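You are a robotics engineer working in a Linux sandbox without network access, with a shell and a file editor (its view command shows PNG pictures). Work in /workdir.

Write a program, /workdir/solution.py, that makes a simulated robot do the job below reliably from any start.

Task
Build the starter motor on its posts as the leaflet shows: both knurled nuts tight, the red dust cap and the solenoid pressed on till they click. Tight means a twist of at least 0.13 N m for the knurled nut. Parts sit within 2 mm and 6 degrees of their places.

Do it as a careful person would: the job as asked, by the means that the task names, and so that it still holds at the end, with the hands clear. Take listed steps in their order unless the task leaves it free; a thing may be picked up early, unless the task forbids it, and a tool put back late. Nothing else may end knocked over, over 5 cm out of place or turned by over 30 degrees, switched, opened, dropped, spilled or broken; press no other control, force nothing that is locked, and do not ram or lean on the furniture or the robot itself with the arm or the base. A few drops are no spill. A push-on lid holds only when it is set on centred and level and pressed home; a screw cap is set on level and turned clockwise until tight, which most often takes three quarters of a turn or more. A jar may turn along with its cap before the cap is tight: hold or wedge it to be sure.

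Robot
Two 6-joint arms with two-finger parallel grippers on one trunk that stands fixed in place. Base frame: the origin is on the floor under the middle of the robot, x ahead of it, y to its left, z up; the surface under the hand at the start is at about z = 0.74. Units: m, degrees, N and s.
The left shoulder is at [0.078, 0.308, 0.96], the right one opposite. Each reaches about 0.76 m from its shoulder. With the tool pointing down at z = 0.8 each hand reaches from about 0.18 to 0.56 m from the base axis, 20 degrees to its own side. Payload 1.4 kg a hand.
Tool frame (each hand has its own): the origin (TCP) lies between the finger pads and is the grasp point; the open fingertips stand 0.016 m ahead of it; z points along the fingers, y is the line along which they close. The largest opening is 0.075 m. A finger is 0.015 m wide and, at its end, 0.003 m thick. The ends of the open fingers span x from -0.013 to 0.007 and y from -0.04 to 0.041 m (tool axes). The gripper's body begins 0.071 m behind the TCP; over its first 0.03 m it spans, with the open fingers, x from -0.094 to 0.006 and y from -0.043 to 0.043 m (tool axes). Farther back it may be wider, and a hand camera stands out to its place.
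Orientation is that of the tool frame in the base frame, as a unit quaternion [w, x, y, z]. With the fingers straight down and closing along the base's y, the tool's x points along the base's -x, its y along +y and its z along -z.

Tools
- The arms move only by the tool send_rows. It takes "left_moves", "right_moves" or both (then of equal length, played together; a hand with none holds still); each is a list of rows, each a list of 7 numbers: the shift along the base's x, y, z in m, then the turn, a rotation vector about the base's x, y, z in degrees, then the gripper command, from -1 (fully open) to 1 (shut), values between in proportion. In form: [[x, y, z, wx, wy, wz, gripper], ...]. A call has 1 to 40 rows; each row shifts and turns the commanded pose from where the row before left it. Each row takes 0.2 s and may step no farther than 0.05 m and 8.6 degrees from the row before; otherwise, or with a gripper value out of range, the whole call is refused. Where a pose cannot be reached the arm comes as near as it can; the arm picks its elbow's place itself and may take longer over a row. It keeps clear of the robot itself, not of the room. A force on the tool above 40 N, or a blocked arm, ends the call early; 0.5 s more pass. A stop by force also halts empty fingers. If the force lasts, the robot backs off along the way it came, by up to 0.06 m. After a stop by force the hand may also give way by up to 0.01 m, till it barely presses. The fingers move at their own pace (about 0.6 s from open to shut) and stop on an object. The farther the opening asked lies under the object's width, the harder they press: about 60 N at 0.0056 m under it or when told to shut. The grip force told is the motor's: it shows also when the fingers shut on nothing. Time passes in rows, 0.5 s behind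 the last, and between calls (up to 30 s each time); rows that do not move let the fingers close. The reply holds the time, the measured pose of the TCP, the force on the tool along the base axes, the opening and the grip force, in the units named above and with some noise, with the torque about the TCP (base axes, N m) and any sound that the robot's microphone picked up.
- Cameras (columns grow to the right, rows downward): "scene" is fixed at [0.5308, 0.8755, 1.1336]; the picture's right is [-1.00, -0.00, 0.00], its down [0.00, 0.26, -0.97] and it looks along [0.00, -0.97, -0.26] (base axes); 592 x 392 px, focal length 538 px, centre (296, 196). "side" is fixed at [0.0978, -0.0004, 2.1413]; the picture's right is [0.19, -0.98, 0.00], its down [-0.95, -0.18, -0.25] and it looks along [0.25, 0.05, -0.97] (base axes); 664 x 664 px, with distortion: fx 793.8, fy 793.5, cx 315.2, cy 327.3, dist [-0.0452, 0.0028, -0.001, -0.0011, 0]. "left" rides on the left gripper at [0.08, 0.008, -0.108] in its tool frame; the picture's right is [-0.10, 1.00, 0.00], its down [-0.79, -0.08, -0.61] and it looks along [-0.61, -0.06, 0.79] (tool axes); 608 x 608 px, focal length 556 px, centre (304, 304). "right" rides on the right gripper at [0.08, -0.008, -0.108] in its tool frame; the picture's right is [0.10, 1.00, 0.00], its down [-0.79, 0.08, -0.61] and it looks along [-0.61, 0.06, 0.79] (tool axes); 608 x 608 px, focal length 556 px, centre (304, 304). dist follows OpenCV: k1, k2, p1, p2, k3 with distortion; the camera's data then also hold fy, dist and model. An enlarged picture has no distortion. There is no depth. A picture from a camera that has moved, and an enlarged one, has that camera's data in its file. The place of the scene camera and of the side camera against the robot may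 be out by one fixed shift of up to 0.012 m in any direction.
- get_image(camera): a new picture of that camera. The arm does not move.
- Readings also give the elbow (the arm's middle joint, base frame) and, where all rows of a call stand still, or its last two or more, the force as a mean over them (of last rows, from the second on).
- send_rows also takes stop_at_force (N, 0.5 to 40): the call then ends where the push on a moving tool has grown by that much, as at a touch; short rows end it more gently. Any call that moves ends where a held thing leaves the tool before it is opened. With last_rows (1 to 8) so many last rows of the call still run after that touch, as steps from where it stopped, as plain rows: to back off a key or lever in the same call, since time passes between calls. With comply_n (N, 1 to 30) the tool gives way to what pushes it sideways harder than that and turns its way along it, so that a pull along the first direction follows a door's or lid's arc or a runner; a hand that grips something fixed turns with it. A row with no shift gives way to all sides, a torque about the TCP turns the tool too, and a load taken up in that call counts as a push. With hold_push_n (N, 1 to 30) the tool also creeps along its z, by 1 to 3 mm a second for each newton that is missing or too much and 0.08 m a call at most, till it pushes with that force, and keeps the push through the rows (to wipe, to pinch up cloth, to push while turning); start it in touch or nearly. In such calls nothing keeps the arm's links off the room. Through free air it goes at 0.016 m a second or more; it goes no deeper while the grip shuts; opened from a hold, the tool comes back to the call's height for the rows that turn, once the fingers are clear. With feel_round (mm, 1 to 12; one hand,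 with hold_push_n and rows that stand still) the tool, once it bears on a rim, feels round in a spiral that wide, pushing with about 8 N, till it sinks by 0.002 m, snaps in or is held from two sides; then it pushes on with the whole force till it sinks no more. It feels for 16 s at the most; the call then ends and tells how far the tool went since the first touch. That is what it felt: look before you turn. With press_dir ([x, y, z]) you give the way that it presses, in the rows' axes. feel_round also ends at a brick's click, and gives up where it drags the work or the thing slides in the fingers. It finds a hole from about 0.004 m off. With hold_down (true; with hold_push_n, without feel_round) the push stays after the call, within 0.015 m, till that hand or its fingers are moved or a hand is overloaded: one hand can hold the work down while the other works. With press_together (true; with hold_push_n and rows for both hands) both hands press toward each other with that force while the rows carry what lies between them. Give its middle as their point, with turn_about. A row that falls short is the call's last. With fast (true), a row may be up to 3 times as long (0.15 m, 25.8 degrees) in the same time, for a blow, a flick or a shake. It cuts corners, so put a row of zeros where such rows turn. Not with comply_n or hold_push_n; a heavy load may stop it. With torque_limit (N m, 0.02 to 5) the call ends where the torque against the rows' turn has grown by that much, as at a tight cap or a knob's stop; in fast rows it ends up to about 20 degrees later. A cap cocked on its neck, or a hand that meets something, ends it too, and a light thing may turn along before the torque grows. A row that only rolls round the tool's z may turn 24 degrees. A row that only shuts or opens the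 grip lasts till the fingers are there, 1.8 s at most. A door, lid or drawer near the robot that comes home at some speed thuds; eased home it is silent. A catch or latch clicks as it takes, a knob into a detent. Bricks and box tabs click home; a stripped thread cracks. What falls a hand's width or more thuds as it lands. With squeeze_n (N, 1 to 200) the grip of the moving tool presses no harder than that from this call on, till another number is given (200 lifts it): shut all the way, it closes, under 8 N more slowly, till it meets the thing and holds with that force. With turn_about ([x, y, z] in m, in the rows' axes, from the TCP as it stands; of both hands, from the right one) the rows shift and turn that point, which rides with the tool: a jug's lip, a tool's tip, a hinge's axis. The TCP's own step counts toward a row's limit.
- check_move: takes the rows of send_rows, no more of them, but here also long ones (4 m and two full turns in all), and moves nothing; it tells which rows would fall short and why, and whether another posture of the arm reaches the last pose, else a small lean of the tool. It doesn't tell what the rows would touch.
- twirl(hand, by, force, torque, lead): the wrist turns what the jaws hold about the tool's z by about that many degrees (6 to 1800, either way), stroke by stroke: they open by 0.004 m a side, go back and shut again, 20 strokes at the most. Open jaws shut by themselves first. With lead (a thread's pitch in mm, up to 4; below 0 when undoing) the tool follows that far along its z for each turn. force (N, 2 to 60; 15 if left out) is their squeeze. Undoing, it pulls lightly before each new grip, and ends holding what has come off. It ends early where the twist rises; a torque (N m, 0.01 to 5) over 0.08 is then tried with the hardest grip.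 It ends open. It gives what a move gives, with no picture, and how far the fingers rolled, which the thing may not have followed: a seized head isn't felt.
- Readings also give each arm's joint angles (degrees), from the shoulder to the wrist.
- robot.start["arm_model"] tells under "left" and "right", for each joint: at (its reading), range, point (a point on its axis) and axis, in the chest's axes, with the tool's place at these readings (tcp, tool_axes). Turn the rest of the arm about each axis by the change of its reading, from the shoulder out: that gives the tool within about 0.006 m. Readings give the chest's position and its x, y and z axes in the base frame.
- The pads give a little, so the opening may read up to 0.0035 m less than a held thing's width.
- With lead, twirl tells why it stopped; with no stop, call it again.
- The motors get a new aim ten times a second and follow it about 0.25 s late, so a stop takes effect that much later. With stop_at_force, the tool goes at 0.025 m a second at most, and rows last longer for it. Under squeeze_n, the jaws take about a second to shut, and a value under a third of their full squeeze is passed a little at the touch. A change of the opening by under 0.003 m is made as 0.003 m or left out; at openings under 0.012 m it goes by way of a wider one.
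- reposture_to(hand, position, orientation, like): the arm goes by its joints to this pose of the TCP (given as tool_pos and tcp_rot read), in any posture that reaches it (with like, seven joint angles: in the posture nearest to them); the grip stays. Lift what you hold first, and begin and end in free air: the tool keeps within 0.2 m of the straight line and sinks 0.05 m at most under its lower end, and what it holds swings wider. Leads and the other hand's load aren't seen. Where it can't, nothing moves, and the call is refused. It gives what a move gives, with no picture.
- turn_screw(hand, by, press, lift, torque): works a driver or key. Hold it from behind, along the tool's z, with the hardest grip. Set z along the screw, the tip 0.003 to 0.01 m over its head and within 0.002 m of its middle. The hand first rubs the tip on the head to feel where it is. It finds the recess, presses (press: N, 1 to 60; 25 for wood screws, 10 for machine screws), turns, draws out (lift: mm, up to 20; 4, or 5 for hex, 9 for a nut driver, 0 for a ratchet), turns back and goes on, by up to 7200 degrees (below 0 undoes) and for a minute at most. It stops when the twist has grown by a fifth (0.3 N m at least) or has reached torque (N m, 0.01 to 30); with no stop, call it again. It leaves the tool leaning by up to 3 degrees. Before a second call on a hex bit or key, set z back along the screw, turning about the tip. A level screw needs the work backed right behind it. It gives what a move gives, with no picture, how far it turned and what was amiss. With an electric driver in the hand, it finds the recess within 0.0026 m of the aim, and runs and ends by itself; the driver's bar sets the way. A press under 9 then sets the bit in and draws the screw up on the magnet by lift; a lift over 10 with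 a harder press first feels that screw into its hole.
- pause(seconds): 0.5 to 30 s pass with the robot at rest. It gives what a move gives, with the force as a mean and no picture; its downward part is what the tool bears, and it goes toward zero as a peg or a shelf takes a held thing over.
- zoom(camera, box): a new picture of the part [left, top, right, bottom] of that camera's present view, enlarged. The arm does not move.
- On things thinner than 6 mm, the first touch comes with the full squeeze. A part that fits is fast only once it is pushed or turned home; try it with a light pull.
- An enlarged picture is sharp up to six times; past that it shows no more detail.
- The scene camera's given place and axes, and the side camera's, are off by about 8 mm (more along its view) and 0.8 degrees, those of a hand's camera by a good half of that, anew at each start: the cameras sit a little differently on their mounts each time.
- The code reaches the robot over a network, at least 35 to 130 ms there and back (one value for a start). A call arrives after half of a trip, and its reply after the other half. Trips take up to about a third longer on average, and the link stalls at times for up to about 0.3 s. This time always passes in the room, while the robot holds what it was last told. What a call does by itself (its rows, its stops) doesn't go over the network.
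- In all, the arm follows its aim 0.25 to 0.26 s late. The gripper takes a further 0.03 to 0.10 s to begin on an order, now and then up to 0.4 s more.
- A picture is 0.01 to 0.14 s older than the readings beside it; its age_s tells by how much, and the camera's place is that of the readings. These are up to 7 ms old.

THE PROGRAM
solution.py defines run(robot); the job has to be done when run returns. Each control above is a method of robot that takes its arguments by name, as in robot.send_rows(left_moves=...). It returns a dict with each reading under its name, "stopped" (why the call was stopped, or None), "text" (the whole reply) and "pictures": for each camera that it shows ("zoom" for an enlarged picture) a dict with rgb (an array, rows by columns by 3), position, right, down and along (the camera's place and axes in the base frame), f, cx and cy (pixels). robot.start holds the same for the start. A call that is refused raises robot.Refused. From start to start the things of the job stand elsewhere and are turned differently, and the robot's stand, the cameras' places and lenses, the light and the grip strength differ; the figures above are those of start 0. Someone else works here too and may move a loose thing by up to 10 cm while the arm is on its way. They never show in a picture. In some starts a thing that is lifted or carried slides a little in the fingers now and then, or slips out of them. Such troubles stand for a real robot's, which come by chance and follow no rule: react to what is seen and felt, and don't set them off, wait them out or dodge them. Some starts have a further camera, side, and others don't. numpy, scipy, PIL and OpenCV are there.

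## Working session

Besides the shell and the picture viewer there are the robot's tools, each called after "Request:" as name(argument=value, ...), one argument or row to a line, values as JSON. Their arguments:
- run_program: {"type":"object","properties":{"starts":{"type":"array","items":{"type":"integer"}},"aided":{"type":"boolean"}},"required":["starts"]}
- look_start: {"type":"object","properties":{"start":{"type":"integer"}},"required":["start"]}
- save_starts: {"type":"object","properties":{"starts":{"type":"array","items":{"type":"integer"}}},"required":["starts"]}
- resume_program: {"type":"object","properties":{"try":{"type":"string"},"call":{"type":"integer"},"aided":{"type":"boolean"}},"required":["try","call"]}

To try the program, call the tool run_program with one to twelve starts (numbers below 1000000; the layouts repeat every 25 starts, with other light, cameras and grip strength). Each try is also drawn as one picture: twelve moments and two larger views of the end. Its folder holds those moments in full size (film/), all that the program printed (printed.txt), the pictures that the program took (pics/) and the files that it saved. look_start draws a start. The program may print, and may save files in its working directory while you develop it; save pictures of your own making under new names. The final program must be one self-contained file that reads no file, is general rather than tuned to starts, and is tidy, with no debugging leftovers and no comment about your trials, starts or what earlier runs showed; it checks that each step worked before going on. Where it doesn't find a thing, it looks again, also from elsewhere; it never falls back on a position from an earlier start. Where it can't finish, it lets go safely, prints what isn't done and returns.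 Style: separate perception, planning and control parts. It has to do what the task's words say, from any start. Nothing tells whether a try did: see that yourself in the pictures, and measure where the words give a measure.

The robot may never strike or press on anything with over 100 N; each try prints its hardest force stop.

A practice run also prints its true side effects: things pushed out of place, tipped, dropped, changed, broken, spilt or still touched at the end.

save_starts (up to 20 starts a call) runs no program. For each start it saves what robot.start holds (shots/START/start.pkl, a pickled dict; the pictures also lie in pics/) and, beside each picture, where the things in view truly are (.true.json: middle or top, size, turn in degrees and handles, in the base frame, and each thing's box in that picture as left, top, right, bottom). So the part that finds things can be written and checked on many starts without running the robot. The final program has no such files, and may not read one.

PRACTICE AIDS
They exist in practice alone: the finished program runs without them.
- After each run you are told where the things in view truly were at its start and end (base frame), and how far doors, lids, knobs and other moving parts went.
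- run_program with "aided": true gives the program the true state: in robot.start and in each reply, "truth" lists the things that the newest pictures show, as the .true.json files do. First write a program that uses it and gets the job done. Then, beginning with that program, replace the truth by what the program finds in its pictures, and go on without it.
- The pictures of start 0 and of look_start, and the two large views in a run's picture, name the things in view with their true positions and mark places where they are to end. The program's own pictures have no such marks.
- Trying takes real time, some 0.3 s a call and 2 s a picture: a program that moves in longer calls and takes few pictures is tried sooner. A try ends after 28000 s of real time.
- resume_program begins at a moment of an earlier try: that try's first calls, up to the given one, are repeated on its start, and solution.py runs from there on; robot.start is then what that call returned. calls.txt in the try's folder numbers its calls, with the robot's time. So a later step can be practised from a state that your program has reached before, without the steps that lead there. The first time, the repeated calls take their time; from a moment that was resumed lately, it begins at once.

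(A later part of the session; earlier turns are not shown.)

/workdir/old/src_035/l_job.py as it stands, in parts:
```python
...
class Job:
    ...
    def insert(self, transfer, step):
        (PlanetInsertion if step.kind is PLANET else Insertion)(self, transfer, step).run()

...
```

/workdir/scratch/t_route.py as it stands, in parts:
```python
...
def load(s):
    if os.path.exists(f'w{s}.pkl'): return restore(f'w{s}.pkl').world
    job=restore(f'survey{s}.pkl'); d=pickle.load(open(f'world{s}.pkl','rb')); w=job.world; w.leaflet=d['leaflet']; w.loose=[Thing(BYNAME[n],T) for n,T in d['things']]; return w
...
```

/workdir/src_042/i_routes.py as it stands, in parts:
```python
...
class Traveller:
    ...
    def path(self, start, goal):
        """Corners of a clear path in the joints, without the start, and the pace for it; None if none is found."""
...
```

```bash
cd /workdir; cat src/j_arms.py; sed -n '/^def best_stroke/,$p' src/i_routes.py; grep -n "STROKE\|NUT_" src/*.py | head -30
```

```text
from f_calibration import *
from i_routes import *

FRICTION = np.array([0.16, 0.48, 0.36, 0.25, 0.28, 0.22])
STIFFNESS = np.radians([75, 70, 75, 10.5, 10.5, 10.5])
STEP_SCATTER = np.array([0.16, 0.10, 0.11, 0.10, 0.09, 0.08])
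BLOCKING_STRAIN = np.array([1.3, 1.8, 2.0, 4.0, 3.5, 3.0])
JOINT_SETS = np.array(list(itertools.product((False, True), repeat=6))[1:])
SHOULDER_JOINT = np.eye(6)[1]


class Stuck(Exception):
    """Something that was tried did not work out."""


class NoWay(Stuck):
    """An arm has no clear way to where it should go."""


class BadGrip(Stuck):
    """A part can't be put in its place as the hand holds it."""


class Lost(Stuck):
    """A part has left the hand or the place where it was."""

    def __init__(self, kind, where, how):
        super().__init__(f"the {kind.name} {how}")
        self.kind, self.where = kind, where


def grip_value(opening):
    return float(np.clip(1 - 2 * opening / FULL_OPENING, -1, 1))


class Arm:
    """One arm: what it was told, what it reads, and what it holds.

    Each joint trails its aim by a bias and by its friction, on the side given by way. The orders sent lie beyond
    the aims by what the joints give under a force: the load's weight, less any push. lash tells on which side of its
    play the first joint lies. fix takes the calibrated tool pose to the true one as last seen near here. exit lists
    the points through which the tool gets back into free air."""

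    def __init__(self, hand, reply):
        self.hand, self.grip, self.load = hand, -1.0, None
        self.q = joint_reading(reply, hand)
        self.aim, self.told, self.way = self.q.copy(), self.q.copy(), np.zeros(6)
        self.bias, self.friction = np.zeros(6), FRICTION.copy()
        self.lash, self.fix, self.push, self.astray, self.exit = 0.0, np.eye(4), 0.0, False, []
        self.free_twists = []
        self.read(reply)

    def read(self, reply, passing=()):
        q = joint_reading(reply, self.hand)
        first = [self.q[0], *(p[0] for p in passing if abs(p[0] - q[0]) > 0.8), q[0]]
        for change in np.diff(first):
            self.lash = float(np.clip(self.lash + change * (abs(change) > 0.04) / USUAL_PLAY, -1, 1))
        self.q, self.width = q, reply[self.hand + "_width"]

    def hold(self, load):
        self.load, self.push, self.bias = load, 0.0, self.bias * (self.weight < 0.3)

    @property
    def weight(self):
        return self.load.kind.grams * 9.81e-3 if self.load else 0.0

    @property
    def posture(self):
        return Posture(self.hand, self.q, self.lash)

    @property
    def strain(self):
        """By how many degrees each joint is held back from its aim, beyond what is usual."""
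        return self.aim - self.q - self.bias - self.way * self.friction

    @property
    def blocked(self):
        lag = jacobian(self.hand, self.q, arm_chain(self.hand, self.q)[0][:3, 3])[:3] @ self.strain
        return bool((np.abs(self.strain) > BLOCKING_STRAIN).any() and np.linalg.norm(lag) > 8 * MM)

    def learn_trail(self, before):
        """Learns from how the joints have come to rest after a move through free air."""
        surprise = np.clip(self.strain, -0.8, 0.8) * (np.abs(self.q - before) > 0.15)
        self.bias = np.clip(self.bias + 0.3 * surprise, -1.5, 1.5)
        self.friction = np.clip(self.friction + 0.17 * surprise * self.way, 0.5 * FRICTION, 2.2 * FRICTION)

    def give(self, q, force):
        """By how many degrees the joints give way to a force on the middle of what the hand holds."""
        point = apply(arm_chain(self.hand, q)[0], self.load.middle if self.load else EZ * 0.012)
        return np.degrees(force @ jacobian(self.hand, q, point)[:3]) / STIFFNESS

    def order_for(self, aim):
        return aim + self.give(aim, EZ * (self.weight - self.push))

    def slack_aim(self):
        """An aim that urges the joints on less, so that a jolt leaves the arm where it is."""
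        way, self.way = self.way, np.zeros(6)
        return self.aim - way * 0.7 * FRICTION

    def aims_along(self, joints):
        """Aims that take the joints through some angles. Joints that needn't move keep their aims."""
        aim, anchor, aims = self.aim.copy(), self.q.copy(), []
        for q in joints:
            moved = np.abs(q - anchor) > 0.1
            self.way[moved], anchor[moved] = np.sign(q - anchor)[moved], q[moved]
            aim[moved] = (q + self.bias + self.way * self.friction)[moved]
            aims.append(aim.copy())
        return aims

    def aim_after(self, step):
        """The aim for a small step of some joints. A joint that goes on the same way is always urged further."""
        way = np.sign(step)
        change = self.q + step + self.bias + way * self.friction - self.aim
        change = way * np.maximum(way * change, np.maximum(0.6 * np.abs(step), 0.12))
        self.way = np.where(step != 0, way, self.way)
        return self.aim + change


class Rig:
    """Moves the arms, in true coordinates."""

    def __init__(self, robot, calibration):
        self.robot, self.calibration, self.reply = robot, calibration, robot.start
        self.arms, self.heard = {hand: Arm(hand, robot.start) for hand in HANDS}, ""

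    def tool(self, hand):
        arm = self.arms[hand]
        return arm.fix @ self.calibration.tool(arm.posture)

    def joints(self, hand):
        return self.arms[hand].q + self.calibration.offsets(hand, self.arms[hand].q)

    def readings_at(self, hand, joints, lash=0.0):
        return np.array([q - self.calibration.offsets(hand, q, lash) for q in joints])

    def bodies(self, hand):
        """A hand as shapes, with what it holds."""
        arm, tool = self.arms[hand], self.tool(hand)
        held = [(arm.load.kind.shape, tool @ arm.load.T)] if arm.load else []
        return gripper_bodies(tool, arm.width) + held

    def take_reply(self, reply, aims=None):
        self.reply = reply
        for hand, arm in self.arms.items():
            arm.read(reply, (aims or {}).get(hand, ()))

    def rebase(self, hand):
        arm = self.arms[hand]
        arm.told, arm.way, arm.push, arm.astray = arm.q.copy(), np.zeros(6), 0.0, True
        arm.aim = arm.q - arm.give(arm.q, EZ * arm.weight)

    def resync(self, hand):
        """Gives an arm in free air its order anew, whole, after a move that fell short left that order in doubt."""
        arm = self.arms[hand]
        arm.aim, arm.way = arm.q.copy(), np.zeros(6)
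        order = arm.order_for(arm.aim)
        tool = arm_chain(hand, order, AS_READ)[0]
        try:
            self.take_reply(self.robot.reposture_to(hand=hand, position=tool[:3, 3].tolist(), like=np.insert(order, 2, 0).tolist(),
                                                    orientation=np.roll(Rotation.from_matrix(tool[:3, :3]).as_quat(), 1).tolist()))
            arm.told, arm.bias, arm.astray = order, np.zeros(6), False
        except self.robot.Refused:
            arm.aim = arm.told - arm.give(arm.q, EZ * arm.weight)

    def play(self, aims, pace=1.0, rest=0, free=False, grip=None, **options):
        """Takes the arms through their lists of aims together.

        rest is the number of still rows after the move, and grip their grip; free says that nothing is touched."""
        before = {hand: self.arms[hand].q for hand in aims}
        rows = {}
        for hand, corners in aims.items():
            arm = self.arms[hand]
            tools, orders = [arm_chain(hand, arm.told)[0]], [arm.order_for(aim) for aim in corners]
            for a, b in zip([arm.told, *orders], orders):
                tools += joint_steps(hand, a, b, 0.048 * pace, 8.4 * pace)[1]
            tools = inv(ARM_STANDS[hand]) @ np.array(tools)
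            rows[hand] = [[*(b[:3, 3] - a[:3, 3]).tolist(), *np.degrees(rotvec(b[:3, :3] @ a[:3, :3].T)).tolist(), arm.grip]
                          for a, b in zip(tools, tools[1:])]
            arm.aim, arm.told = corners[-1], orders[-1]
        count = max(map(len, rows.values())) + rest
        for hand in rows:
            self.arms[hand].grip = self.arms[hand].grip if grip is None else grip
            rows[hand] += [[0.0] * 6 + [self.arms[hand].grip]] * (count - len(rows[hand]))
        for first in range(0, count, 40):
            try:
                reply = self.robot.send_rows(**{hand + "_moves": rows[hand][first:first + 40] for hand in rows}, **options)
            except self.robot.Refused as refusal:
                reply = {**self.reply, "stopped": str(refusal), "heard": ""}
            trouble = reply["stopped"] or any(words in reply["text"] for words in ("out of reach", "leant on"))
            self.heard += reply.get("heard") or ""
            self.take_reply(reply, aims if trouble or first + 40 >= count else None)
            for hand, arm in self.arms.items():
                lost = arm.load if arm.load and arm.width < max(0.35 * arm.load.width, arm.load.width - 9 * MM) else None
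                if lost or (hand in aims and arm.load and "left the tool" in str(trouble)):
                    lost, arm.load = arm.load, None
                    self.rebase(hand)
                    raise Lost(lost.kind, apply(self.tool(hand), lost.middle), "has left the hand")
            if trouble:
                for hand in aims:
                    self.rebase(hand)
                note("stopped", text=[line for line in reply["text"].split("\n") if "stopped" in line or "out of reach" in line or "leant" in line])
                raise Stuck("a move was cut short")
        for hand in aims if free else ():
            if not self.arms[hand].blocked:
                self.arms[hand].learn_trail(before[hand])

    def travel(self, paths, pace=1.0):
        """Follows paths of true joint angles through free air."""
        for hand in paths:
            self.arms[hand].fix, self.arms[hand].exit = np.eye(4), []
            if self.arms[hand].astray:
                self.resync(hand)
        self.play({hand: self.arms[hand].aims_along(self.readings_at(hand, path)) for hand, path in paths.items()}, pace, rest=2, free=True)

    def motor_angles(self, hand, tools):
        """The readings at which the tool is at some true poses."""
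        arm = self.arms[hand]
        joints = solve_joints(hand, inv(arm.fix) @ np.array(tools))[0]
        lash = np.clip(arm.lash + (joints[-1, 0] - self.joints(hand)[0]) / USUAL_PLAY, -1, 1)
        return np.clip(self.readings_at(hand, joints, lash), JOINT_LOW - 1, JOINT_HIGH + 1)

    def follow(self, hand, tools, **options):
        self.play({hand: self.arms[hand].aims_along(self.motor_angles(hand, tools))}, **options)

    def go_straight(self, hand, goal, stride=0.02, **options):
        """Moves the tool along a line, by a stride a row."""
        start = self.tool(hand)
        distance, angle = gap(start, goal)
        shares = np.linspace(0, 1, int(max(distance / stride, angle / 6)) + 2)[1:]
        self.follow(hand, [blend(start, goal, s) for s in shares], **options)

    def step_joints(self, hand, step, **options):
        self.play({hand: [self.arms[hand].aim_after(step)]}, **options)

    def miss(self, hand, goal, point, tolerances):
        """How far a point of the tool is from where a goal pose has it, and the tool's turn, in tolerances."""
        tool = self.tool(hand)
        return motion_between(tool, goal, apply(tool, point)) / in_metres(tolerances)

    def is_within(self, hand, goal, point, tolerances):
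        x, y, z, *turns = self.miss(hand, goal, point, tolerances)
        return max(math.hypot(x, y), abs(z), np.linalg.norm(turns)) < 1

    def settle(self, hand, goal, point, tolerances, tries=5):
        """Brings the tool to a pose within tolerances (mm and degrees, base axes), moving as few joints as it can."""
        for _ in range(tries):
            if self.is_within(hand, goal, point, tolerances):
                return True
            arm = self.arms[hand]
            rates = jacobian(hand, self.joints(hand), apply(self.calibration.tool(arm.posture), point))
            step = surest_step(rates / in_metres(tolerances)[:, None], self.miss(hand, goal, point, tolerances), arm.way)
            self.step_joints(hand, step, rest=1 + int(np.abs(step).max() > 0.6), free=True)
            if arm.blocked:
                note("blocked", strain=arm.strain)
                raise Stuck("the hand has met something")
        return self.is_within(hand, goal, point, tolerances)

    def set_opening(self, hand, opening):
        self.arms[hand].grip = grip_value(opening)
        self.play({hand: [self.arms[hand].aim]})

    def let_go(self, hand, opening):
        arm = self.arms[hand]
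        arm.hold(None)
        arm.grip = grip_value(opening)
        self.play({hand: [arm.slack_aim()]}, rest=1)

    def shut(self, hand, squeeze):
        self.play({hand: [self.arms[hand].slack_aim()]}, rest=1, grip=1.0, squeeze_n=squeeze)


def in_metres(tolerances):
    return np.r_[np.array(tolerances[:3]) * MM, np.radians(tolerances[3:])]


def surest_step(rates, miss, way):
    """The step of the joints that is likeliest to end near the goal, given how each joint that moves will scatter."""
    options = []
    for joints in JOINT_SETS:
        used, step = rates[:, joints], np.zeros(6)
        step[joints] = np.linalg.solve(used.T @ used + 0.3 * np.eye(joints.sum()), used.T @ miss)
        scatter = rates * joints * (STEP_SCATTER + 0.04 * (step * way <= 0) + 0.04 * np.abs(step))
        spread, left = scatter @ scatter.T + 0.25 * np.eye(6), miss - rates @ step
        if np.abs(step[joints]).min() > 0.06 or joints.all():
            options.append((left @ np.linalg.solve(spread, left) + np.linalg.slogdet(spread)[1], step))
    return min(options, key=lambda option: option[0])[1]
def best_stroke(world, axis, nut):
    """The hand and the clockwise tool poses of the best stroke round a nut's axis, and the pose to come in at."""
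    options, obstacles = [], world.obstacles(without=nut)
    for hand, tilt in itertools.product(HANDS, (0, 10, 20, 30, 40)):
        tools, costs = stroke_options(obstacles, axis, hand, tilt)
        headroom = np.minimum(solve_joints(hand, raised(tools, EZ * NUT_HEADROOM))[1], 15)
        for first in np.flatnonzero(np.isfinite(costs[:len(costs) // 2])):
            count = np.r_[np.isfinite(costs[first:first + 220 // STROKE_STEP + 1]), False].argmin()
            rows = np.arange(first, first + count)[::-1]
            if count * STROKE_STEP > 40 and headroom[rows].max() > 5:
                options.append((count * STROKE_STEP - 1.2 * tilt - 30 * costs[rows].mean(), hand, tools[rows], headroom[rows].argmax()))
    return max(options, key=lambda option: option[0])[1:] if options else None


def looking_tools(mount, distances):
    """Tool poses that put the origin in the free part of the hand camera's picture, and the lines of sight."""
    sight = mount[:3, :3] @ unit([0, -0.22, 1])
    tools, lines = [], []
    for elevation, azimuth in itertools.product((20, 30, 40, 50, 60, 70, 80), range(-180, 180, 15)):
        line = heading(azimuth) * math.cos(math.radians(elevation)) - EZ * math.sin(math.radians(elevation))
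        R = frame_from(line, -heading(azimuth)) @ frame_from(sight, EX).T
        for roll, distance in itertools.product(range(-100, 101, 20), distances):
            rolled = turn(line, roll) @ R
            tools.append(pose(rolled, -line * distance - rolled @ mount[:3, 3]))
            lines.append(line * distance)
    return np.array(tools), np.array(lines)


def best_viewpoint(traveller, choices, points, occluders, preference, start):
    """Joints from which a hand's camera sees some points well. preference gives a cost to each line of sight."""
    tools, lines = choices
    target = points.mean(0)
    tools = raised(tools, target)
    joints = solve_joints(traveller.hand, tools)[0]
    costs = reach_cost(traveller.hand, tools) + preference(lines) + np.abs(joints - start).max(1) / 250
    best, best_cost = None, np.inf
    order = np.argsort(costs)[:np.isfinite(costs).sum()]
    for batch in np.array_split(order, len(order) // 40 + 1):
        if not len(batch) or costs[batch[0]] > best_cost:
            break
        for k in batch[traveller.room(tools[batch]) >= PATH_MARGIN]:
            if costs[k] < best_cost and traveller.arm_gap(joints[k]) > ARM_MARGIN + 10 * MM:
                cost = costs[k] + 3 * hidden(target - lines[k], points, occluders).mean()
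                if cost < best_cost:
                    best, best_cost = joints[k], cost
    return best
src/i_routes.py:5:STROKE_STEP, NUT_OPENING, NUT_GRIP_LOW, NUT_HEADROOM = 5, 30 * MM, 164 * MM, 35 * MM
src/i_routes.py:218:    tool = raised(tool, EZ * (NUT_GRIP_LOW - apply(tool, gripper_points(np.array([18 * MM]))[0])[:, 2].min()))
src/i_routes.py:219:    tools = raised(spins(np.arange(0, 720, STROKE_STEP)) @ tool, axis)
src/i_routes.py:222:    usable[usable] = obstacles.clearance(tools[usable], 18 * MM, NUT_OPENING, enough=3 * MM) > 1.5 * MM
src/i_routes.py:223:    usable[1:] &= np.abs(np.diff(solve_joints(hand, tools)[0], axis=0)).max(1) < 4 * STROKE_STEP
src/i_routes.py:232:        headroom = np.minimum(solve_joints(hand, raised(tools, EZ * NUT_HEADROOM))[1], 15)
src/i_routes.py:234:            count = np.r_[np.isfinite(costs[first:first + 220 // STROKE_STEP + 1]), False].argmin()
src/i_routes.py:236:            if count * STROKE_STEP > 40 and headroom[rows].max() > 5:
src/i_routes.py:237:                options.append((count * STROKE_STEP - 1.2 * tilt - 30 * costs[rows].mean(), hand, tools[rows], headroom[rows].argmax()))
src/o_insertion.py:311:        self.height -= (to - self.at) * STROKE_STEP / 360 * self.PITCH
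src/o_insertion.py:318:        self.let_go(NUT_OPENING)
src/o_insertion.py:324:        above = raised(self.stroke[self.entry], EZ * NUT_HEADROOM)
src/o_insertion.py:327:        self.mover.go_to(self.hand, above, NUT_OPENING)
src/o_insertion.py:339:            rows = int((self.height - self.CLEAR) / self.PITCH * 360 / STROKE_STEP)
src/o_insertion.py:371:        self.rig.go_straight(self.hand, raised(self.stroke[self.entry], EZ * NUT_HEADROOM), 0.012)
src/p_job.py:5:NUT_STEPS = [step for step in STEPS if step.kind is NUT]
src/p_job.py:152:        far, near = zip(NUT_STEPS, [thing for thing in self.world.built if thing.kind is NUT])
src/p_job.py:171:            if step is NUT_STEPS[-1]:
```

```bash
cd /workdir; cat src/b_kinematics.py; cat > scratch/t_30.py <<'E'
import sys,pickle,numpy as np
sys.path.insert(0,'/workdir/src')
L=pickle.load(open('/workdir/runs/043_start30/log.pkl','rb')); h='left'
np.set_printoptions(precision=1,suppress=True,linewidth=220)
for e in L:
    r=e['reply']
    if h+'_width' in r and 1180<r['t']<1260 and (h+'_moves' in e['kw'] or e['call']!='send_rows'):
        rows=np.array(e['kw'].get(h+'_moves',[[0]*7]))
        print(e['n'],e['call'][:6],r['t'],np.array(r[h+'_tool_pos'])*1000,'q',np.array(r[h+'_joint angles']),'aim',e['aims'][h][0],'sum',rows[:,:3].sum(0)*1000,len(rows))
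print(L[715]['reply']['text'])
E
python3 scratch/t_30.py
```

```text
from a_geometry import *

HANDS = ("left", "right")
SIDE = {"left": 1.0, "right": -1.0}
SHOULDER = np.array([0.06, 0.3, 0.96])
SHOULDER_OUT, UPPER_ARM, FOREARM, FOREARM_BEND, WRIST_LINK = 0.02, 0.264, 0.25224, 13.76, 0.074
WRIST_IN_TOOL = np.array([-0.044, 0.0, -0.1663])
HAND_MASS_AT, SAG_PER_METRE = np.array([-0.04, 0, -0.12]), np.array([0, 1.27, 0.7, 3.2, 3.4, 0])
JOINT_LOW = np.array([-148.0, -88.0, 2.0, -88.0, 2.0, -118.0])
JOINT_HIGH = np.array([173.0, 118.0, 175.0, 88.0, 178.0, 118.0])
# How each arm truly stands, against where its readings and orders take it to stand. The calibration keeps this up.
AS_READ = np.eye(4)
ARM_STANDS = {hand: AS_READ for hand in HANDS}


def arm_chain(hand, q, stand=None):
    """Tool pose, and a point on the axis and the axis of each of the six joints."""
    side, stand = SIDE[hand], ARM_STANDS[hand] if stand is None else stand
    out = heading(-side * q[0])
    normal = cross(EZ, out)

    def leaning(degrees):
        return out * math.sin(math.radians(degrees)) + EZ * math.cos(math.radians(degrees))

    base = SHOULDER * [1, side, 1]
    shoulder = base + SHOULDER_OUT * out
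    elbow = shoulder + UPPER_ARM * leaning(q[1])
    wrist = elbow + FOREARM * leaning(q[1] + q[2] - FOREARM_BEND)
    link = leaning(q[1] + q[2] + q[3])
    hinge = wrist + WRIST_LINK * link
    hinge_axis = side * cross(link, normal)
    R = turn(hinge_axis, q[4] - 90) @ np.column_stack([cross(normal, link), normal, link])
    roll_axis = -side * R[:, 2]
    R = turn(roll_axis, q[5]) @ R
    points = np.array([base, shoulder, elbow, wrist, hinge, hinge])
    axes = np.array([-side * EZ, normal, normal, normal, hinge_axis, roll_axis])
    return stand @ pose(R, hinge - R @ WRIST_IN_TOOL), apply(stand, points), axes @ stand[:3, :3].T


def solve_joints(hand, poses):
    """Joint angles for tool poses (n, 4, 4), and by how many degrees each stays inside the joints' ranges."""
    poses = inv(ARM_STANDS[hand]) @ np.asarray(poses).reshape(-1, 4, 4)
    side = SIDE[hand]
    x, z = poses[:, :3, 0], poses[:, :3, 2]
    hinge = poses[:, :3, 3] + poses[:, :3, :3] @ WRIST_IN_TOOL - SHOULDER * [1, side, 1]
    yaw = np.arctan2(hinge[:, 1], hinge[:, 0])
    c, s, zero = np.cos(yaw), np.sin(yaw), np.zeros(len(yaw))
    out, normal = np.stack([c, s, zero], 1), np.stack([-s, c, zero], 1)
    pitch = np.arctan2((z * out).sum(1), z[:, 2]) % (2 * np.pi)
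    swing = np.arcsin(np.clip((z * normal).sum(1), -1, 1))
    x0 = out * np.cos(pitch)[:, None] - EZ * np.sin(pitch)[:, None]
    roll = np.arctan2((np.cross(x0, x) * z).sum(1), (x0 * x).sum(1))
    r = np.hypot(hinge[:, 0], hinge[:, 1]) - SHOULDER_OUT - WRIST_LINK * np.sin(pitch)
    h = hinge[:, 2] - WRIST_LINK * np.cos(pitch)
    reach = np.hypot(r, h)
    bend = np.arccos(np.clip((reach ** 2 - UPPER_ARM ** 2 - FOREARM ** 2) / (2 * UPPER_ARM * FOREARM), -1, 1))
    lift = np.arctan2(r, h) - np.arctan2(FOREARM * np.sin(bend), UPPER_ARM + FOREARM * np.cos(bend))
    q = np.degrees(np.stack([-side * yaw, lift, bend, pitch - lift - bend, side * swing, -side * roll], 1))
    q += [0, 0, FOREARM_BEND, -FOREARM_BEND, 90, 0]
    margin = np.minimum(q - JOINT_LOW, JOINT_HIGH - q).min(1)
    return q, np.minimum(margin, (UPPER_ARM + FOREARM - reach) / MM)


def jacobian(hand, q, point):
    """Shift of a point that rides with the tool, and the tool's turn (radians), for a degree of each joint."""
    _, points, axes = arm_chain(hand, q)
    return np.vstack([np.cross(axes, point - points).T, axes.T]) * math.pi / 180


def sag(hand, q):
    """By how many degrees the links bend at each joint under the weight of the hand."""
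    tool, points, axes = arm_chain(hand, q, AS_READ)
    levers = apply(tool, HAND_MASS_AT) - points
    return SAG_PER_METRE * (axes[:, 1] * levers[:, 0] - axes[:, 0] * levers[:, 1])


def tool_reading(reply, hand):
    w, x, y, z = reply[hand + "_tcp_rot"]
    return pose(Rotation.from_quat([x, y, z, w]).as_matrix(), reply[hand + "_tool_pos"])


def joint_reading(reply, hand):
    """The joint angles of a reply, refined with its reading of the tool's pose."""
    q, read = np.delete(np.array(reply[hand + "_joint angles"], float), 2), tool_reading(reply, hand)
    tool = arm_chain(hand, q, AS_READ)[0]
    weights = np.repeat([1 / (0.1 * MM), 1 / 1e-3], 3)
    miss = np.r_[read[:3, 3] - tool[:3, 3], rotvec(read[:3, :3] @ tool[:3, :3].T)] * weights
    rates = jacobian(hand, q, apply(ARM_STANDS[hand], tool[:3, 3])) * weights[:, None]
    return q + np.linalg.solve(rates.T @ rates + np.eye(6) / 0.04 ** 2, rates.T @ miss)
700 send_r 1184.0 [ 247.6  156.9 1031.5] q [ 22.4 -35.2   0.  125.6  49.2  68.5  -0.3] aim [ 22.6 -35.8 126.1  48.8  68.5  -0.3] sum [0. 0. 0.] 1
701 send_r 1186.7 [459.8   8.1 962.6] q [ 40.4  45.5   0.   45.6  72.8 113.9  49.5] aim [ 40.7  45.1  46.1  72.6 114.5  49.7] sum [ 211.9 -148.6  -67.7] 10
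706 send_r 1194.1 [459.4   6.  967.7] q [ 40.5  45.6   0.   44.3  73.5 113.5  49.7] aim [ 40.7  44.3  45.6  72.6 113.3  49.7] sum [-0.9 -3.7  8.5] 2
707 send_r 1195.8 [459.9   5.1 934.9] q [ 40.8  44.3   0.   54.   65.4 114.2  49.7] aim [ 41.   42.9  55.4  64.2 114.8  49.7] sum [  2.1   0.9 -31.2] 5
708 send_r 1197.0 [460.3   2.3 945.8] q [ 41.7  57.4   0.   27.1  88.4 119.   72.3] aim [ 41.8  57.1  29.7  87.  119.6  72.5] sum [-0.1 -1.6 -3.4] 2
709 send_r 1198.3 [457.7   4.7 934.6] q [ 41.7  58.2   0.   28.2  88.4 119.2  72.3] aim [ 41.8  58.   29.7  87.7 119.7  72.5] sum [-2.4  2.6 -7.2] 3
710 send_r 1199.5 [459.3   3.8 936.7] q [ 41.8  58.8   0.   26.7  88.9 119.4  71.8] aim [ 41.8  58.   28.4  87.7 119.9  71.7] sum [ 2.8 -1.5  5.8] 3
711 send_r 1200.6 [461.    2.8 938.7] q [ 41.7  58.8   0.   26.1  88.8 119.4  71.9] aim [ 41.8  58.   27.4  88.2 119.9  72.1] sum [ 1.  -1.   4.4] 2
712 send_r 1202.4 [460.3   3.8 937. ] q [ 41.7  57.9   0.   28.3  87.7 119.5  71.9] aim [ 41.7  57.7  27.7  88.  119.7  71.9] sum [0.3 0.4 1.6] 2
713 send_r 1204.7 [470.1  12.3 934.9] q [ 30.1  55.8   0.   32.6  84.6  61.2 -74.5] aim [ 29.4  54.7  34.7  83.2  61.  -75.2] sum [12.2 12.9 -6.1] 8
714 send_r 1205.7 [471.8  12.8 936.6] q [ 30.   56.    0.   32.   84.8  61.2 -74.7] aim [ 29.5  54.3  35.   83.   61.2 -75. ] sum [-0.3 -0.3  1.6] 2
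715 send_r 1208.0 [461.8   3.  939.9] q [ 41.5  59.1   0.   25.2  89.4 119.   72.5] aim [ 41.8  56.7  30.5  86.3 119.6  72.6] sum [-12.8 -13.3   0.2] 8
716 send_r 1210.1 [460.5   3.9 939.7] q [ 41.6  58.1   0.   27.2  88.5 119.2  72.5] aim [ 41.7  56.4  30.7  86.1 119.4  72.5] sum [0.2 0.4 1.6] 2
717 send_r 1212.4 [469.3  11.3 936. ] q [ 30.3  56.4   0.   31.3  85.6  61.1 -74.6] aim [ 29.5  54.2  35.   82.8  61.  -75.2] sum [13.7 12.5 -0.5] 8
718 send_r 1213.5 [472.3  12.6 936.5] q [ 29.9  55.2   0.   33.6  83.6  61.1 -74.6] aim [ 29.6  53.9  35.2  82.6  61.2 -75. ] sum [-0.3 -0.3  1.6] 2
719 send_r 1215.8 [463.1   0.9 946.7] q [ 41.7  57.7   0.   26.5  88.1 119.2  72.6] aim [ 41.9  56.2  30.8  85.9 119.7  72.6] sum [-13.  -13.5   0.2] 8
720 send_r 1217.0 [460.8   3.1 935.2] q [ 41.7  57.4   0.   29.6  86.8 119.3  72.6] aim [ 41.9  56.2  31.8  85.8 119.7  72.9] sum [-1.9  1.6 -4.8] 3
721 send_r 1218.3 [461.7   2.2 939.9] q [ 41.7  57.5   0.   28.3  87.4 119.3  72.6] aim [ 41.9  56.2  30.1  86.4 119.7  72.9] sum [ 1.9 -1.7  7.7] 3
722 send_r 1219.3 [460.8   2.7 938.4] q [ 41.7  56.9   0.   29.9  86.5 119.3  72.6] aim [ 41.9  56.2  30.3  86.6 119.7  72.9] sum [-1.1  1.  -0.9] 2
723 send_r 1222.0 [461.9   2.5 947.3] q [ 41.7  56.1   0.   29.4  86.7 119.6  72.6] aim [ 41.7  55.9  30.   86.4 119.5  72.7] sum [ 1.3 -0.6  3.8] 2
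724 send_r 1223.2 [462.4   2.4 949.3] q [ 41.8  56.4   0.   28.4  87.3 119.7  72.6] aim [ 41.7  55.9  30.   86.4 119.5  72.7] sum [0. 0. 0.] 2
725 send_r 1224.7 [481.1 -10.5 979.3] q [ 41.3  58.7   0.   17.5  88.1 119.4  72.8] aim [ 41.   59.4  17.4  88.3 119.5  72.7] sum [ 21.2 -10.1  27.9] 4
726 send_r 1225.8 [481.1 -10.5 979.1] q [ 41.3  58.7   0.   17.6  88.1 119.4  72.8] aim [ 41.   59.4  17.4  88.3 119.5  72.7] sum [0. 0. 0.] 1
727 send_r 1227.5 [459.4  10.4 960.4] q [ 40.4  45.    0.   46.9  72.1 114.5  49.8] aim [ 40.1  43.5  47.2  71.3 114.3  49.4] sum [-20.5  18.1  -2. ] 5
731 send_r 1231.5 [463.8   7.2 971.7] q [ 40.3  45.1   0.   44.5  72.7 114.4  49.8] aim [ 40.1  43.2  46.8  71.3 114.1  49.4] sum [ 0.6 -1.   4.1] 3
732 send_r 1233.1 [461.3   3.9 941.5] q [ 40.8  43.9   0.   53.5  65.4 114.3  49.7] aim [ 40.9  42.3  55.8  63.9 114.1  49.4] sum [ -3.6  -5.2 -32.5] 5
733 send_r 1234.2 [462.7   2.3 945.3] q [ 41.6  57.7   0.   26.7  88.2 119.3  72.6] aim [ 41.8  56.4  30.2  86.6 119.6  72.6] sum [ 1.3 -0.6 -2.4] 2
734 send_r 1235.4 [460.4   3.6 938.1] q [ 41.6  57.6   0.   28.6  87.6 119.1  72.6] aim [ 41.8  56.4  31.   86.5 118.9  72.6] sum [-2.7 -0.5 -4.2] 3
735 send_r 1237.3 [460.1   4.3 943.6] q [ 41.6  56.2   0.   29.9  86.9 119.1  72.4] aim [ 41.7  56.1  30.8  86.6 119.1  72.4] sum [1.  1.2 4. ] 2
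736 send_r 1239.5 [469.8  11.9 941.9] q [ 30.2  54.9   0.   32.7  84.6  61.3 -74.5] aim [ 29.5  54.1  34.6  83.1  60.9 -75.3] sum [15.4 10.9  0. ] 8
737 send_r 1240.6 [471.7  12.6 943.1] q [ 30.1  55.1   0.   32.1  84.8  61.3 -74.8] aim [ 29.6  53.8  34.9  82.9  61.  -75.1] sum [-0.3 -0.3  1.6] 2
738 send_r 1242.8 [462.    1.8 944.9] q [ 41.6  58.2   0.   25.7  88.9 119.   72.4] aim [ 41.8  56.1  30.5  86.1 119.5  72.5] sum [-12.5 -12.5   0. ] 8
739 send_r 1244.1 [460.9   2.6 938.4] q [ 41.6  57.4   0.   28.9  87.2 119.   72.4] aim [ 41.8  56.1  31.3  85.9 119.5  72.5] sum [-1.2  1.1 -3.7] 3
740 send_r 1245.9 [460.2   4.2 943.7] q [ 41.6  57.3   0.   27.8  88.2 119.2  72.3] aim [ 41.7  55.8  31.1  86.1 119.3  72.3] sum [0.2 0.4 3.7] 2
741 send_r 1248.2 [469.6  12.3 941.3] q [ 30.2  55.4   0.   31.9  85.3  61.2 -74.5] aim [ 29.5  53.8  34.8  82.8  60.9 -75.3] sum [14.5 11.  -0.1] 8
742 send_r 1249.2 [473.1  13.2 940.4] q [ 29.9  55.1   0.   32.8  84.   61.2 -74.7] aim [ 29.6  53.5  35.1  82.6  61.1 -75.1] sum [-0.3 -0.3  1.6] 2
743 send_r 1251.5 [463.7   0.8 945.4] q [ 41.5  58.1   0.   25.9  88.3 118.9  72.3] aim [ 41.8  55.8  30.7  85.8 119.5  72.5] sum [-12.6 -12.6   0. ] 8
744 send_r 1252.7 [461.1   2.9 940. ] q [ 41.6  57.4   0.   28.4  87.5 119.   72.3] aim [ 41.8  55.8  31.7  85.8 119.5  72.5] sum [-2.   1.8 -4.2] 3
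745 send_r 1253.8 [460.6   3.2 936. ] q [ 41.6  57.    0.   30.1  86.5 119.   72.3] aim [ 41.8  55.8  31.9  85.8 119.5  72.6] sum [-0.5  0.4 -1.1] 2
746 send_r 1254.8 [462.5   1.8 947.2] q [ 41.6  57.8   0.   26.1  88.6 119.2  72.7] aim [ 41.8  55.8  30.7  86.  119.5  72.6] sum [ 2.  -1.8  5.6] 2
747 send_r 1256.3 [488.6 -12.4 989.5] q [ 40.9  58.    0.   17.2  86.4 119.3  72.2] aim [ 40.8  59.9  14.3  88.  119.5  72.2] sum [ 28.2 -13.3  40. ] 4
748 send_r 1258.1 [463.1   7.3 967.6] q [ 40.4  45.4   0.   44.9  72.5 114.5  49.9] aim [ 40.2  43.1  47.6  71.  114.2  49.3] sum [-28.2  20.6 -11.4] 5
t: 1210.1
left_tool_pos: [0.4605, 0.0039, 0.9397]
left_tcp_rot: [0.239, -0.271, 0.928, 0.093]
left_wrist_force: [0.2, -0.9, 0.5]
left_torque: [-0.08, 0.0, -0.02]
left_width: 0.0172
left_grasp_force: 9.9
left_joint angles: [41.6, 58.1, 0.0, 27.2, 88.5, 119.2, 72.5]
left_elbow: [0.242, 0.1378, 1.1]
right_tool_pos: [0.3386, -0.207, 1.0828]
right_tcp_rot: [0.315, -0.577, 0.752, 0.047]
right_wrist_force: [1.4, 0.1, 2.3]
right_torque: [0.0, 0.05, -0.01]
right_width: 0.0749
right_grasp_force: 0.1
right_joint angles: [15.0, -16.4, 0.0, 99.9, 63.4, 71.9, -54.6]
right_elbow: [0.007, -0.314, 1.2128]
left joints allow a turn about the tool's z of: [0.0, -40.0]
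chest position: [0.0, -0.0, 0.9599]
chest axes: [[1.0, 0.0, 0.0], [0.0, 1.0, 0.0], [0.0, 0.0, 1.0]]
```

```bash
cd /workdir; sed -n '1,226p' src/i_routes.py; grep -n "def reach_cost" -A14 src/h_grasps.py
```

```text
from h_grasps import *

REGRIP_COST = 2.5
PATH_MARGIN, ARM_MARGIN = 22 * MM, 22 * MM
STROKE_STEP, NUT_OPENING, NUT_GRIP_LOW, NUT_HEADROOM = 5, 30 * MM, 164 * MM, 35 * MM


def resting_pose(kind, spot, tilt, azimuth, up=-EX):
    """A part on a spot of the ground, its axis tilted toward a heading, with one of its own sides turned up."""
    R = turn(EZ, azimuth) @ turn(EY, tilt) @ turn(EZ, 180 - yaw_of(up))
    T = pose(R, spot - R @ kind.shape.middle)
    return shifted(T, EZ * (spot[2] - apply(T, kind.shape.skin)[:, 2].min()))


def come_to_rest(world, kind, T):
    """The pose that a part takes when it is let go on the board."""
    middle, axis = apply(T, kind.shape.middle), T[:3, 2]
    tilt = min((0, kind.lying_tilt, 180), key=lambda tilt: abs(tilt - angle_between(axis, EZ)))
    T = turned_about(T, aligning(axis, turn(EZ, yaw_of(axis)) @ turn(EY, tilt)[:, 2]), middle)
    return shifted(T, EZ * (world.board_top - apply(T, kind.shape.skin)[:, 2].min()))


def staging_spots(world, thing, shunned):
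    """Spots on the board, clear of all and of some more bodies: one near each shoulder and one between them."""
    cells = np.stack(np.meshgrid(np.arange(-0.15, 0.15, 0.015), np.arange(-0.27, 0.28, 0.015)), -1).reshape(-1, 2)
    spots = np.c_[world.board + cells @ world.bench[:2, :2].T, np.full(len(cells), world.board_top)]
    size = thing.kind.shape.radius
    spots = spots[world.on_board(spots, -size - 8 * MM)]
    room = np.full(len(spots), 0.09)
    for shape, T in world.bodies(without=thing) + list(shunned):
        centres = apply(T, shape.patches()[0][:, 0])
        room = np.minimum(room, np.linalg.norm(spots[:, None, :2] - centres[:, :2], axis=2).min(1) - size - 6 * MM)
    spots, room = spots[room > 10 * MM], room[room > 10 * MM]
    reaches = [np.linalg.norm(spots[:, :2] - SHOULDER[:2] * [1, SIDE[hand]], axis=1) for hand in HANDS]
    wants = [np.abs(reaches[0] - 0.3), np.abs(reaches[1] - 0.3), np.maximum(*reaches)]
    return [spots[k] for k in {int(np.argmin(want - 1.5 * room)) for want in wants if len(spots)}]


def staging_poses(here, lying, shunned=()):
    """Poses to set a part down in, each with the pose in which it comes to rest. A squat part may be let go aslant."""
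    kind, poses = here.setting.thing.kind, []
    for spot in staging_spots(here.setting.world, here.setting.thing, shunned):
        if kind.stands:
            poses += [[resting_pose(kind, spot, 0, a)] * 2 for a in range(0, kind.period or 1, 30)]
        if kind.lying_tilt and lying:
            poses += [[resting_pose(kind, spot, kind.lying_tilt, a, here.up)] * 2 for a in range(0, 360, 45)]
        if isinstance(here, Site) and here.T[2, 2] < -0.6 and not kind.flips:
            poses += [[resting_pose(kind, spot, 180, 0)] * 2]
        if kind in (PLANET, NUT, CAP) and lying:
            poses += [[resting_pose(kind, spot, tilt, a) for tilt in (30, 0)] for a in range(0, 360, 45)]
    return poses


# A carry in one grip, from a source to a target. It leads on from the site where the part then rests.
Leg = namedtuple("Leg", "source target end")


def best_route(legs, starts, goals):
    """The first transfer of the cheapest chain of legs from one of some sites to one of some others, and its cost."""
    costs, settled = {leg: transfer_costs(leg.source, leg.target).min() for leg in legs}, {}
    while True:
        routes, live = {start: (0.0, []) for start in starts}, [leg for leg in legs if np.isfinite(costs[leg])]
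        for leg in live * 4:
            so_far, route = routes.get(leg.source, (np.inf, None))
            if so_far + REGRIP_COST + costs[leg] < routes.get(leg.end, (np.inf,))[0]:
                routes[leg.end] = so_far + REGRIP_COST + costs[leg], route + [leg]
        cost, route = min((routes[goal] for goal in goals if goal in routes), key=lambda found: found[0], default=(np.inf, None))
        if route is None or all(leg in settled for leg in route):
            return route and settled[route[0]], cost
        leg = next(leg for leg in route if leg not in settled)
        settled[leg] = best_transfer(leg.source, leg.target)
        costs[leg] = settled[leg].cost if settled[leg] else np.inf
        for other in live:
            if other not in settled and {other.source, other.target} & {leg.source, leg.target}:
                costs[other] = transfer_costs(other.source, other.target).min()


def legs_from(source, targets):
    """Legs from a source to some pairs of a site and the site that it leads on from, with the source's own grips."""
    return [Leg(source, site if site.grips is source.grips else Site(site.setting, site.T, site.step, source.grips), end)
            for site, end in targets if site is not source]


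def next_transfer(here, step, direct=True):
    """The next move of a part toward its seat, straight there or to a spot where it can be gripped better, and the
    cost of the whole route."""
    setting, held = here.setting, isinstance(here, InHand)
    world, thing = setting.world, setting.thing
    there = Site(setting, world.leaning(step, world.seat(step)), step)
    legs = legs_from(here, [(there, there)] * direct)
    transfer, cost = best_route(legs, [here], [there])
    if cost < (5 if held else 3) * REGRIP_COST:
        return transfer, cost
    stages = []
    for T, rest in staging_poses(here, held or here.T[2, 2] < 0.6 or not thing.kind.stands):
        site = Site(setting, T)
        stages.append((site, next((end for _, end in stages if np.allclose(end.T, rest)), site)))
    legs += legs_from(here, stages)
    for end in dict.fromkeys(end for _, end in stages):
        legs += legs_from(end, [(there, there)] + stages * bool(end.T[2, 2] < 0.9))
    transfer, cost = best_route(legs, [here], [there])
    grips = not held and (transfer is None or transfer.take.cost > 2.5) and spare_grips(here)
    if grips:
        anyhow = Site(setting, thing.T, grips=grips, tight=here.tight)
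        transfer, cost = best_route(legs + legs_from(anyhow, [(there, there)] + stages), [here, anyhow], [there])
    return transfer, cost


def way_down(here, shunned=()):
    """The cheapest way to set a part down anywhere on the board, upright if that can be."""
    for lying, drop in ((False, 0), (True, 0), *[(True, drop) for drop in (7, 15) if isinstance(here, InHand)]):
        poses = [T for T, rest in staging_poses(here, lying, shunned) if T is rest]
        sites = [Site(here.setting, shifted(T, EZ * drop * MM), grips=here.grips) for T in poses]
        transfer = best_route([Leg(here, site, site) for site in sites], [here], sites)[0]
        if transfer:
            return transfer
    return None


def clearing_move(world, thing, step):
    """The move that takes a neighbour out of the way of a part that can't be got at as things lie."""
    def distance(rival):
        return np.linalg.norm((rival.middle - thing.middle)[:2]) + 0.1 * (not rival.kind.stands)

    rest = copy.copy(world)
    for rival in sorted((rival for rival in world.loose if rival is not thing and distance(rival) < 0.3), key=distance):
        rest.loose = [some for some in rest.loose if some is not rival]
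        transfer = next_transfer(Site(Setting(rest, thing), thing.T), step)[0]
        if transfer:
            tool = transfer.source.tools(transfer.take.index)
            move = way_down(Site(Setting(world, rival), rival.T), gripper_bodies(tool, FULL_OPENING) + [(CAMERA_BODY, tool)])
            if move:
                return move
            rest.loose.append(rival)
    return None


def joint_steps(hand, a, b, reach, degrees):
    """Joint angles from a (left out) to b, in steps that move the tool by no more than reach and degrees."""
    count = 1
    while True:
        joints = np.linspace(a, b, count + 1)
        tools = [arm_chain(hand, q)[0] for q in joints]
        worst = max(max(d / reach, angle / degrees) for d, angle in map(gap, tools, tools[1:]))
        if worst <= 1:
            return joints[1:], tools[1:]
        count = max(count + 1, int(count * worst))


class Traveller:
    """An arm as the path planner sees it: its opening, what it holds, and the balls that cover the other arm."""

    def __init__(self, world, hand, width, load, other):
        self.world, self.hand, self.width, self.load, self.other = world, hand, width, load, other
        self.obstacles = world.obstacles()

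    def room(self, tools):
        room = np.minimum(self.obstacles.clearance(tools, self.width, self.width, self.load, PATH_MARGIN),
                          ground_clearance(self.world, tools, self.width))
        room = np.min([room, trunk_gap(self.hand, tools) + 10 * MM, self.obstacles.wrist_clearance(self.hand, tools)], 0)
        if self.load:
            points = transformed(tools @ self.load[1], self.load[0].skin[::15])
            room = np.minimum(room, (points[..., 2] - self.world.ground(points, 10 * MM)).min(1))
        return room

    def arm_gap(self, q):
        balls = arm_balls(self.hand, q)
        if self.load:
            middle = apply(arm_chain(self.hand, q)[0] @ self.load[1], self.load[0].middle)
            balls = np.vstack([balls[0], middle]), np.r_[balls[1], self.load[0].radius]
        return ball_gap(balls, self.other)

    def margin_of(self, corners):
        """The share of the wanted distance that a path keeps; less is wanted toward ends that are tight themselves."""
        steps = [joint_steps(self.hand, a, b, 0.018, 6) for a, b in zip(corners, corners[1:])]
        joints = np.vstack([corners[:1]] + [joints for joints, _ in steps])
        tools = np.array([arm_chain(self.hand, corners[0])[0]] + [tool for _, tools in steps for tool in tools])
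        way = np.r_[0, np.cumsum(np.linalg.norm(np.diff(tools[:, :3, 3], axis=0), axis=1))]

        def kept(values, margin):
            eased = np.minimum(values[0] + 0.15 * way, values[-1] + 0.15 * (way[-1] - way)) - 3 * MM
            return np.where(values < eased, values / margin, 1).min()

        share = kept(self.room(tools), PATH_MARGIN)
        return min(share, kept(np.array([self.arm_gap(q) for q in joints]), ARM_MARGIN)) if share > 0.3 else share

    def lifted(self, q, by):
        """The joints with the hand higher up: straight up where the arm reaches, else swung up from the shoulder."""
        above, margin = solve_joints(self.hand, raised(arm_chain(self.hand, q)[0], EZ * by))
        return above[0] if margin[0] > 4 else np.maximum(q - np.eye(6)[1] * by / (7 * MM), JOINT_LOW + 4)

    def path(self, start, goal):
        """Corners of a clear path in the joints, without the start, and the pace for it; None if none is found."""
        heights = (0, 0.04, 0.08, 0.13, 0.19, 0.26)
        options = []
        for up, down, swing in itertools.product(heights, heights, (0, 15, 35)):
            corners = [start] + [self.lifted(start, up)] * (up > 0) + [self.lifted(goal, down)] * (down > 0) + [goal]
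            if swing:
                k = 1 + (up > 0)
                middle = (corners[k - 1] + corners[k]) / 2 + np.array([0, -1, 0.4, 0, 0, 0]) * swing
                corners.insert(k, np.clip(middle, JOINT_LOW + 4, JOINT_HIGH - 4))
            options.append(np.array(corners))
        options.sort(key=lambda corners: np.abs(np.diff(corners, axis=0) * [1, 1.3, 1, 0.7, 0.7, 0.7]).max(1).sum())
        best, most = None, 0.35
        for corners in options:
            share = self.margin_of(corners)
            if share > 0.99:
                return corners[1:], 1.0
            if share > most + 0.05:
                best, most = (corners[1:], 0.5), share
        return best


def stroke_options(obstacles, axis, hand, tilt):
    """Tool poses all round a nut's axis, counterclockwise and twice over, and their costs for a hand."""
    R = leaning_tool(0, tilt)
    tool = pose(R, -R @ [-1.5, 0, 12] * MM)
    tool = raised(tool, EZ * (NUT_GRIP_LOW - apply(tool, gripper_points(np.array([18 * MM]))[0])[:, 2].min()))
    tools = raised(spins(np.arange(0, 720, STROKE_STEP)) @ tool, axis)
    costs = reach_cost(hand, tools)
    usable = (costs < 2.5) & (obstacles.wrist_clearance(hand, tools) > 5 * MM)
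    usable[usable] = obstacles.clearance(tools[usable], 18 * MM, NUT_OPENING, enough=3 * MM) > 1.5 * MM
    usable[1:] &= np.abs(np.diff(solve_joints(hand, tools)[0], axis=0)).max(1) < 4 * STROKE_STEP
    return tools, np.where(usable, costs, np.inf)


151:def reach_cost(hand, tools):
152-    """How awkward tool poses are for an arm; infinite where it can't take them."""
153-    q, margin = solve_joints(hand, tools)
154-    cost = 2.0 / np.maximum(margin, 1) + 0.3 * (np.abs(q[:, 4] - 90) / 60) ** 2 + 0.1 * (q[:, 5] / 100) ** 2
155-    cost += (np.maximum(55 - q[:, 2], 0) / 16) ** 2
156-    room = trunk_gap(hand, tools)
157-    return np.where((margin > 4.5) & (room > 3 * MM), cost + 0.5 * (room < 18 * MM), np.inf)
158-
159-
160-# How the hand comes to a part or leaves it: the grip used, how far above the pose the part is let go, the opening,
161-# the straight way of the open hand into free air, and that of the hand with the part once it has lifted it free.
162-Access = namedtuple("Access", "cost index lift opening way carry")
163-
164-
165-def headroom(others, shape, T):
```

```bash
cd /workdir; cat dev/layouts.py | head -50; cat scratch/t_route.py | head -50; cat > scratch/t_strk.py <<'E'
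import sys,pickle,glob,re,numpy as np
for d in sorted(glob.glob('/workdir/runs/04[013]_start*')):
    try: L=pickle.load(open(d+'/log.pkl','rb'))
    except Exception as e: continue
    out=[]
    cur=None
    for e in L:
        r=e['reply']
        if e['call']=='send_rows' and e['kw'].get('fast') and 'left_width' in r:
            h='left' if 'left_moves' in e['kw'] else 'right'
            q=np.delete(r[h+'_joint angles'],2); st=e['aims'][h][0]-q
            key=(h,round(r[h+'_tool_pos'][0]/0.04),round(r[h+'_tool_pos'][1]/0.04))
            if cur is None or cur[0]!=h or np.linalg.norm(np.array(r[h+'_tool_pos'][:2])-cur[1])>0.045:
                cur=[h,np.array(r[h+'_tool_pos'][:2]),[],[]]; out.append(cur)
            cur[2].append(q); cur[3].append(st)
    print(d[14:],' | '.join(f"{c[0][0]} n{len(c[2])} q3 {np.min(c[2],0)[2]:.0f}-{np.max(c[2],0)[2]:.0f} q4<{np.max(c[2],0)[3]:.0f} st3 {np.abs(c[3]).max(0)[2]:.1f}" for c in out))
E
python3 scratch/t_strk.py
```

```text
import sys,json,glob,pickle,time
sys.path.insert(0,'/workdir/src'); sys.path.insert(0,'/workdir/scratch'); sys.path.insert(0,'/workdir/dev')
from h_grasps import *
np.set_printoptions(precision=3,suppress=True,linewidth=170)
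BYNAME={k.name:k for k in KINDS}; BYNAME['starter armature']=ARMATURE
def truth(s):
    T={}
    for f in sorted(glob.glob(f'/workdir/shots/{s}/pics/*.true.json')):
        for t in json.load(open(f))['things']: T[(t['name'],tuple(t['centre']))]=t
    return list(T.values())
def rough_world(s,rng):
    import t_house
    try: H=pickle.load(open(f'/workdir/scratch/house_{s}.pkl','rb'))
    except OSError:
        st=pickle.load(open(f'/workdir/shots/{s}/start.pkl','rb')); v=t_house.mkview(st['pictures']['scene']); c,q=t_house.board_middle(v); f,C=t_house.find(v,c); H=(f.T,c); pickle.dump(H,open(f'/workdir/scratch/house_{s}.pkl','wb'))
    w=World(pose(p=[*H[0][:2,3],0.752])); w.board=H[1][:2]
    for t in truth(s):
        k=BYNAME.get(t['name'])
        if k is None: continue
        R=turn(heading(rng.uniform(0,360)),t['tilt'])@turn(EZ,t['yaw']); th=Thing(k,pose(R,np.array(t['centre'])-R@k.shape.middle))
        if t['tilt']==0 or t['tilt']>70:
            z=t['foot_top_z'][0]
        w.loose.append(th)
    return w
"""plans all steps on surveyed worlds: t_route.py S[:kind] ..."""
import sys; sys.path.insert(0,'/workdir/dev')
import os; os.chdir('/workdir/scratch')
from devjob import *
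def load(s):
    if os.path.exists(f'w{s}.pkl'): return restore(f'w{s}.pkl').world
    job=restore(f'survey{s}.pkl'); d=pickle.load(open(f'world{s}.pkl','rb')); w=job.world; w.leaflet=d['leaflet']; w.loose=[Thing(BYNAME[n],T) for n,T in d['things']]; return w
def upto(w,kind):
    for st in STEPS:
        if st.kind is kind: return st,next(t for t in w.loose if t.kind is kind)
        w.loose.remove(next(t for t in w.loose if t.kind is st.kind)); w.built.append(Thing(st.kind,seat_pose(st)))
if __name__=='__main__':
  for s in sys.argv[1:]:
    s,_,only=s.partition(':'); w=load(int(s)); out=[]; t00=time.time()
    for st in STEPS:
        th=next((t for t in w.loose if t.kind is st.kind),None); t0=time.time()
        if th is not None:
            txt=st.kind.name.split()[-1 if st.kind in(CARRIER,FRAME,BRACKET,NUT,PLUNGER,SPRING,FORK,CAP) else 0][:5]+'(%d,%d t%.0f):'%(*th.middle[:2]/MM,angle_between(th.T[:3,2],EZ)); n=0
            while n<5 and only in st.kind.name:
                tr,cost=next_transfer(Site(Setting(w,th),th.T),st); n+=1
                if not tr:
                    tr=clearing_move(w,th,st)
                    if not tr: txt+='NONE'; break
                    r=tr.target.thing; r.T=come_to_rest(w,r.kind,tr.target.T); txt+='[%s %s%.1f to %s t%.0f]*'%(r.kind.name,tr.hand[0],tr.cost,(r.middle[:2]/MM).round(),angle_between(r.T[:3,2],EZ)); continue
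                txt+='%s%.1f'%(tr.hand[0],tr.cost)+'*'*(tr.source.grips is not grips_of(st.kind))
                if tr.target.step: break
                th.T=come_to_rest(w,th.kind,tr.target.T); txt+='>'
            if n and (n>1+(st.kind is PLANET) or not tr or tr.cost>4+2*(st.kind is PLANET) or only or '*' in txt): out.append(txt+' %.0fs'%(time.time()-t0))
            w.loose.remove(th)
        w.built.append(Thing(st.kind,seat_pose(st)))
    import resource; print(resource.getrusage(0).ru_maxrss//1000,"MB",end=" "); print(s,(w.bench[:2,3]/MM).round(),'%.0fs'%(time.time()-t00),' | '.join(out),flush=True)
```

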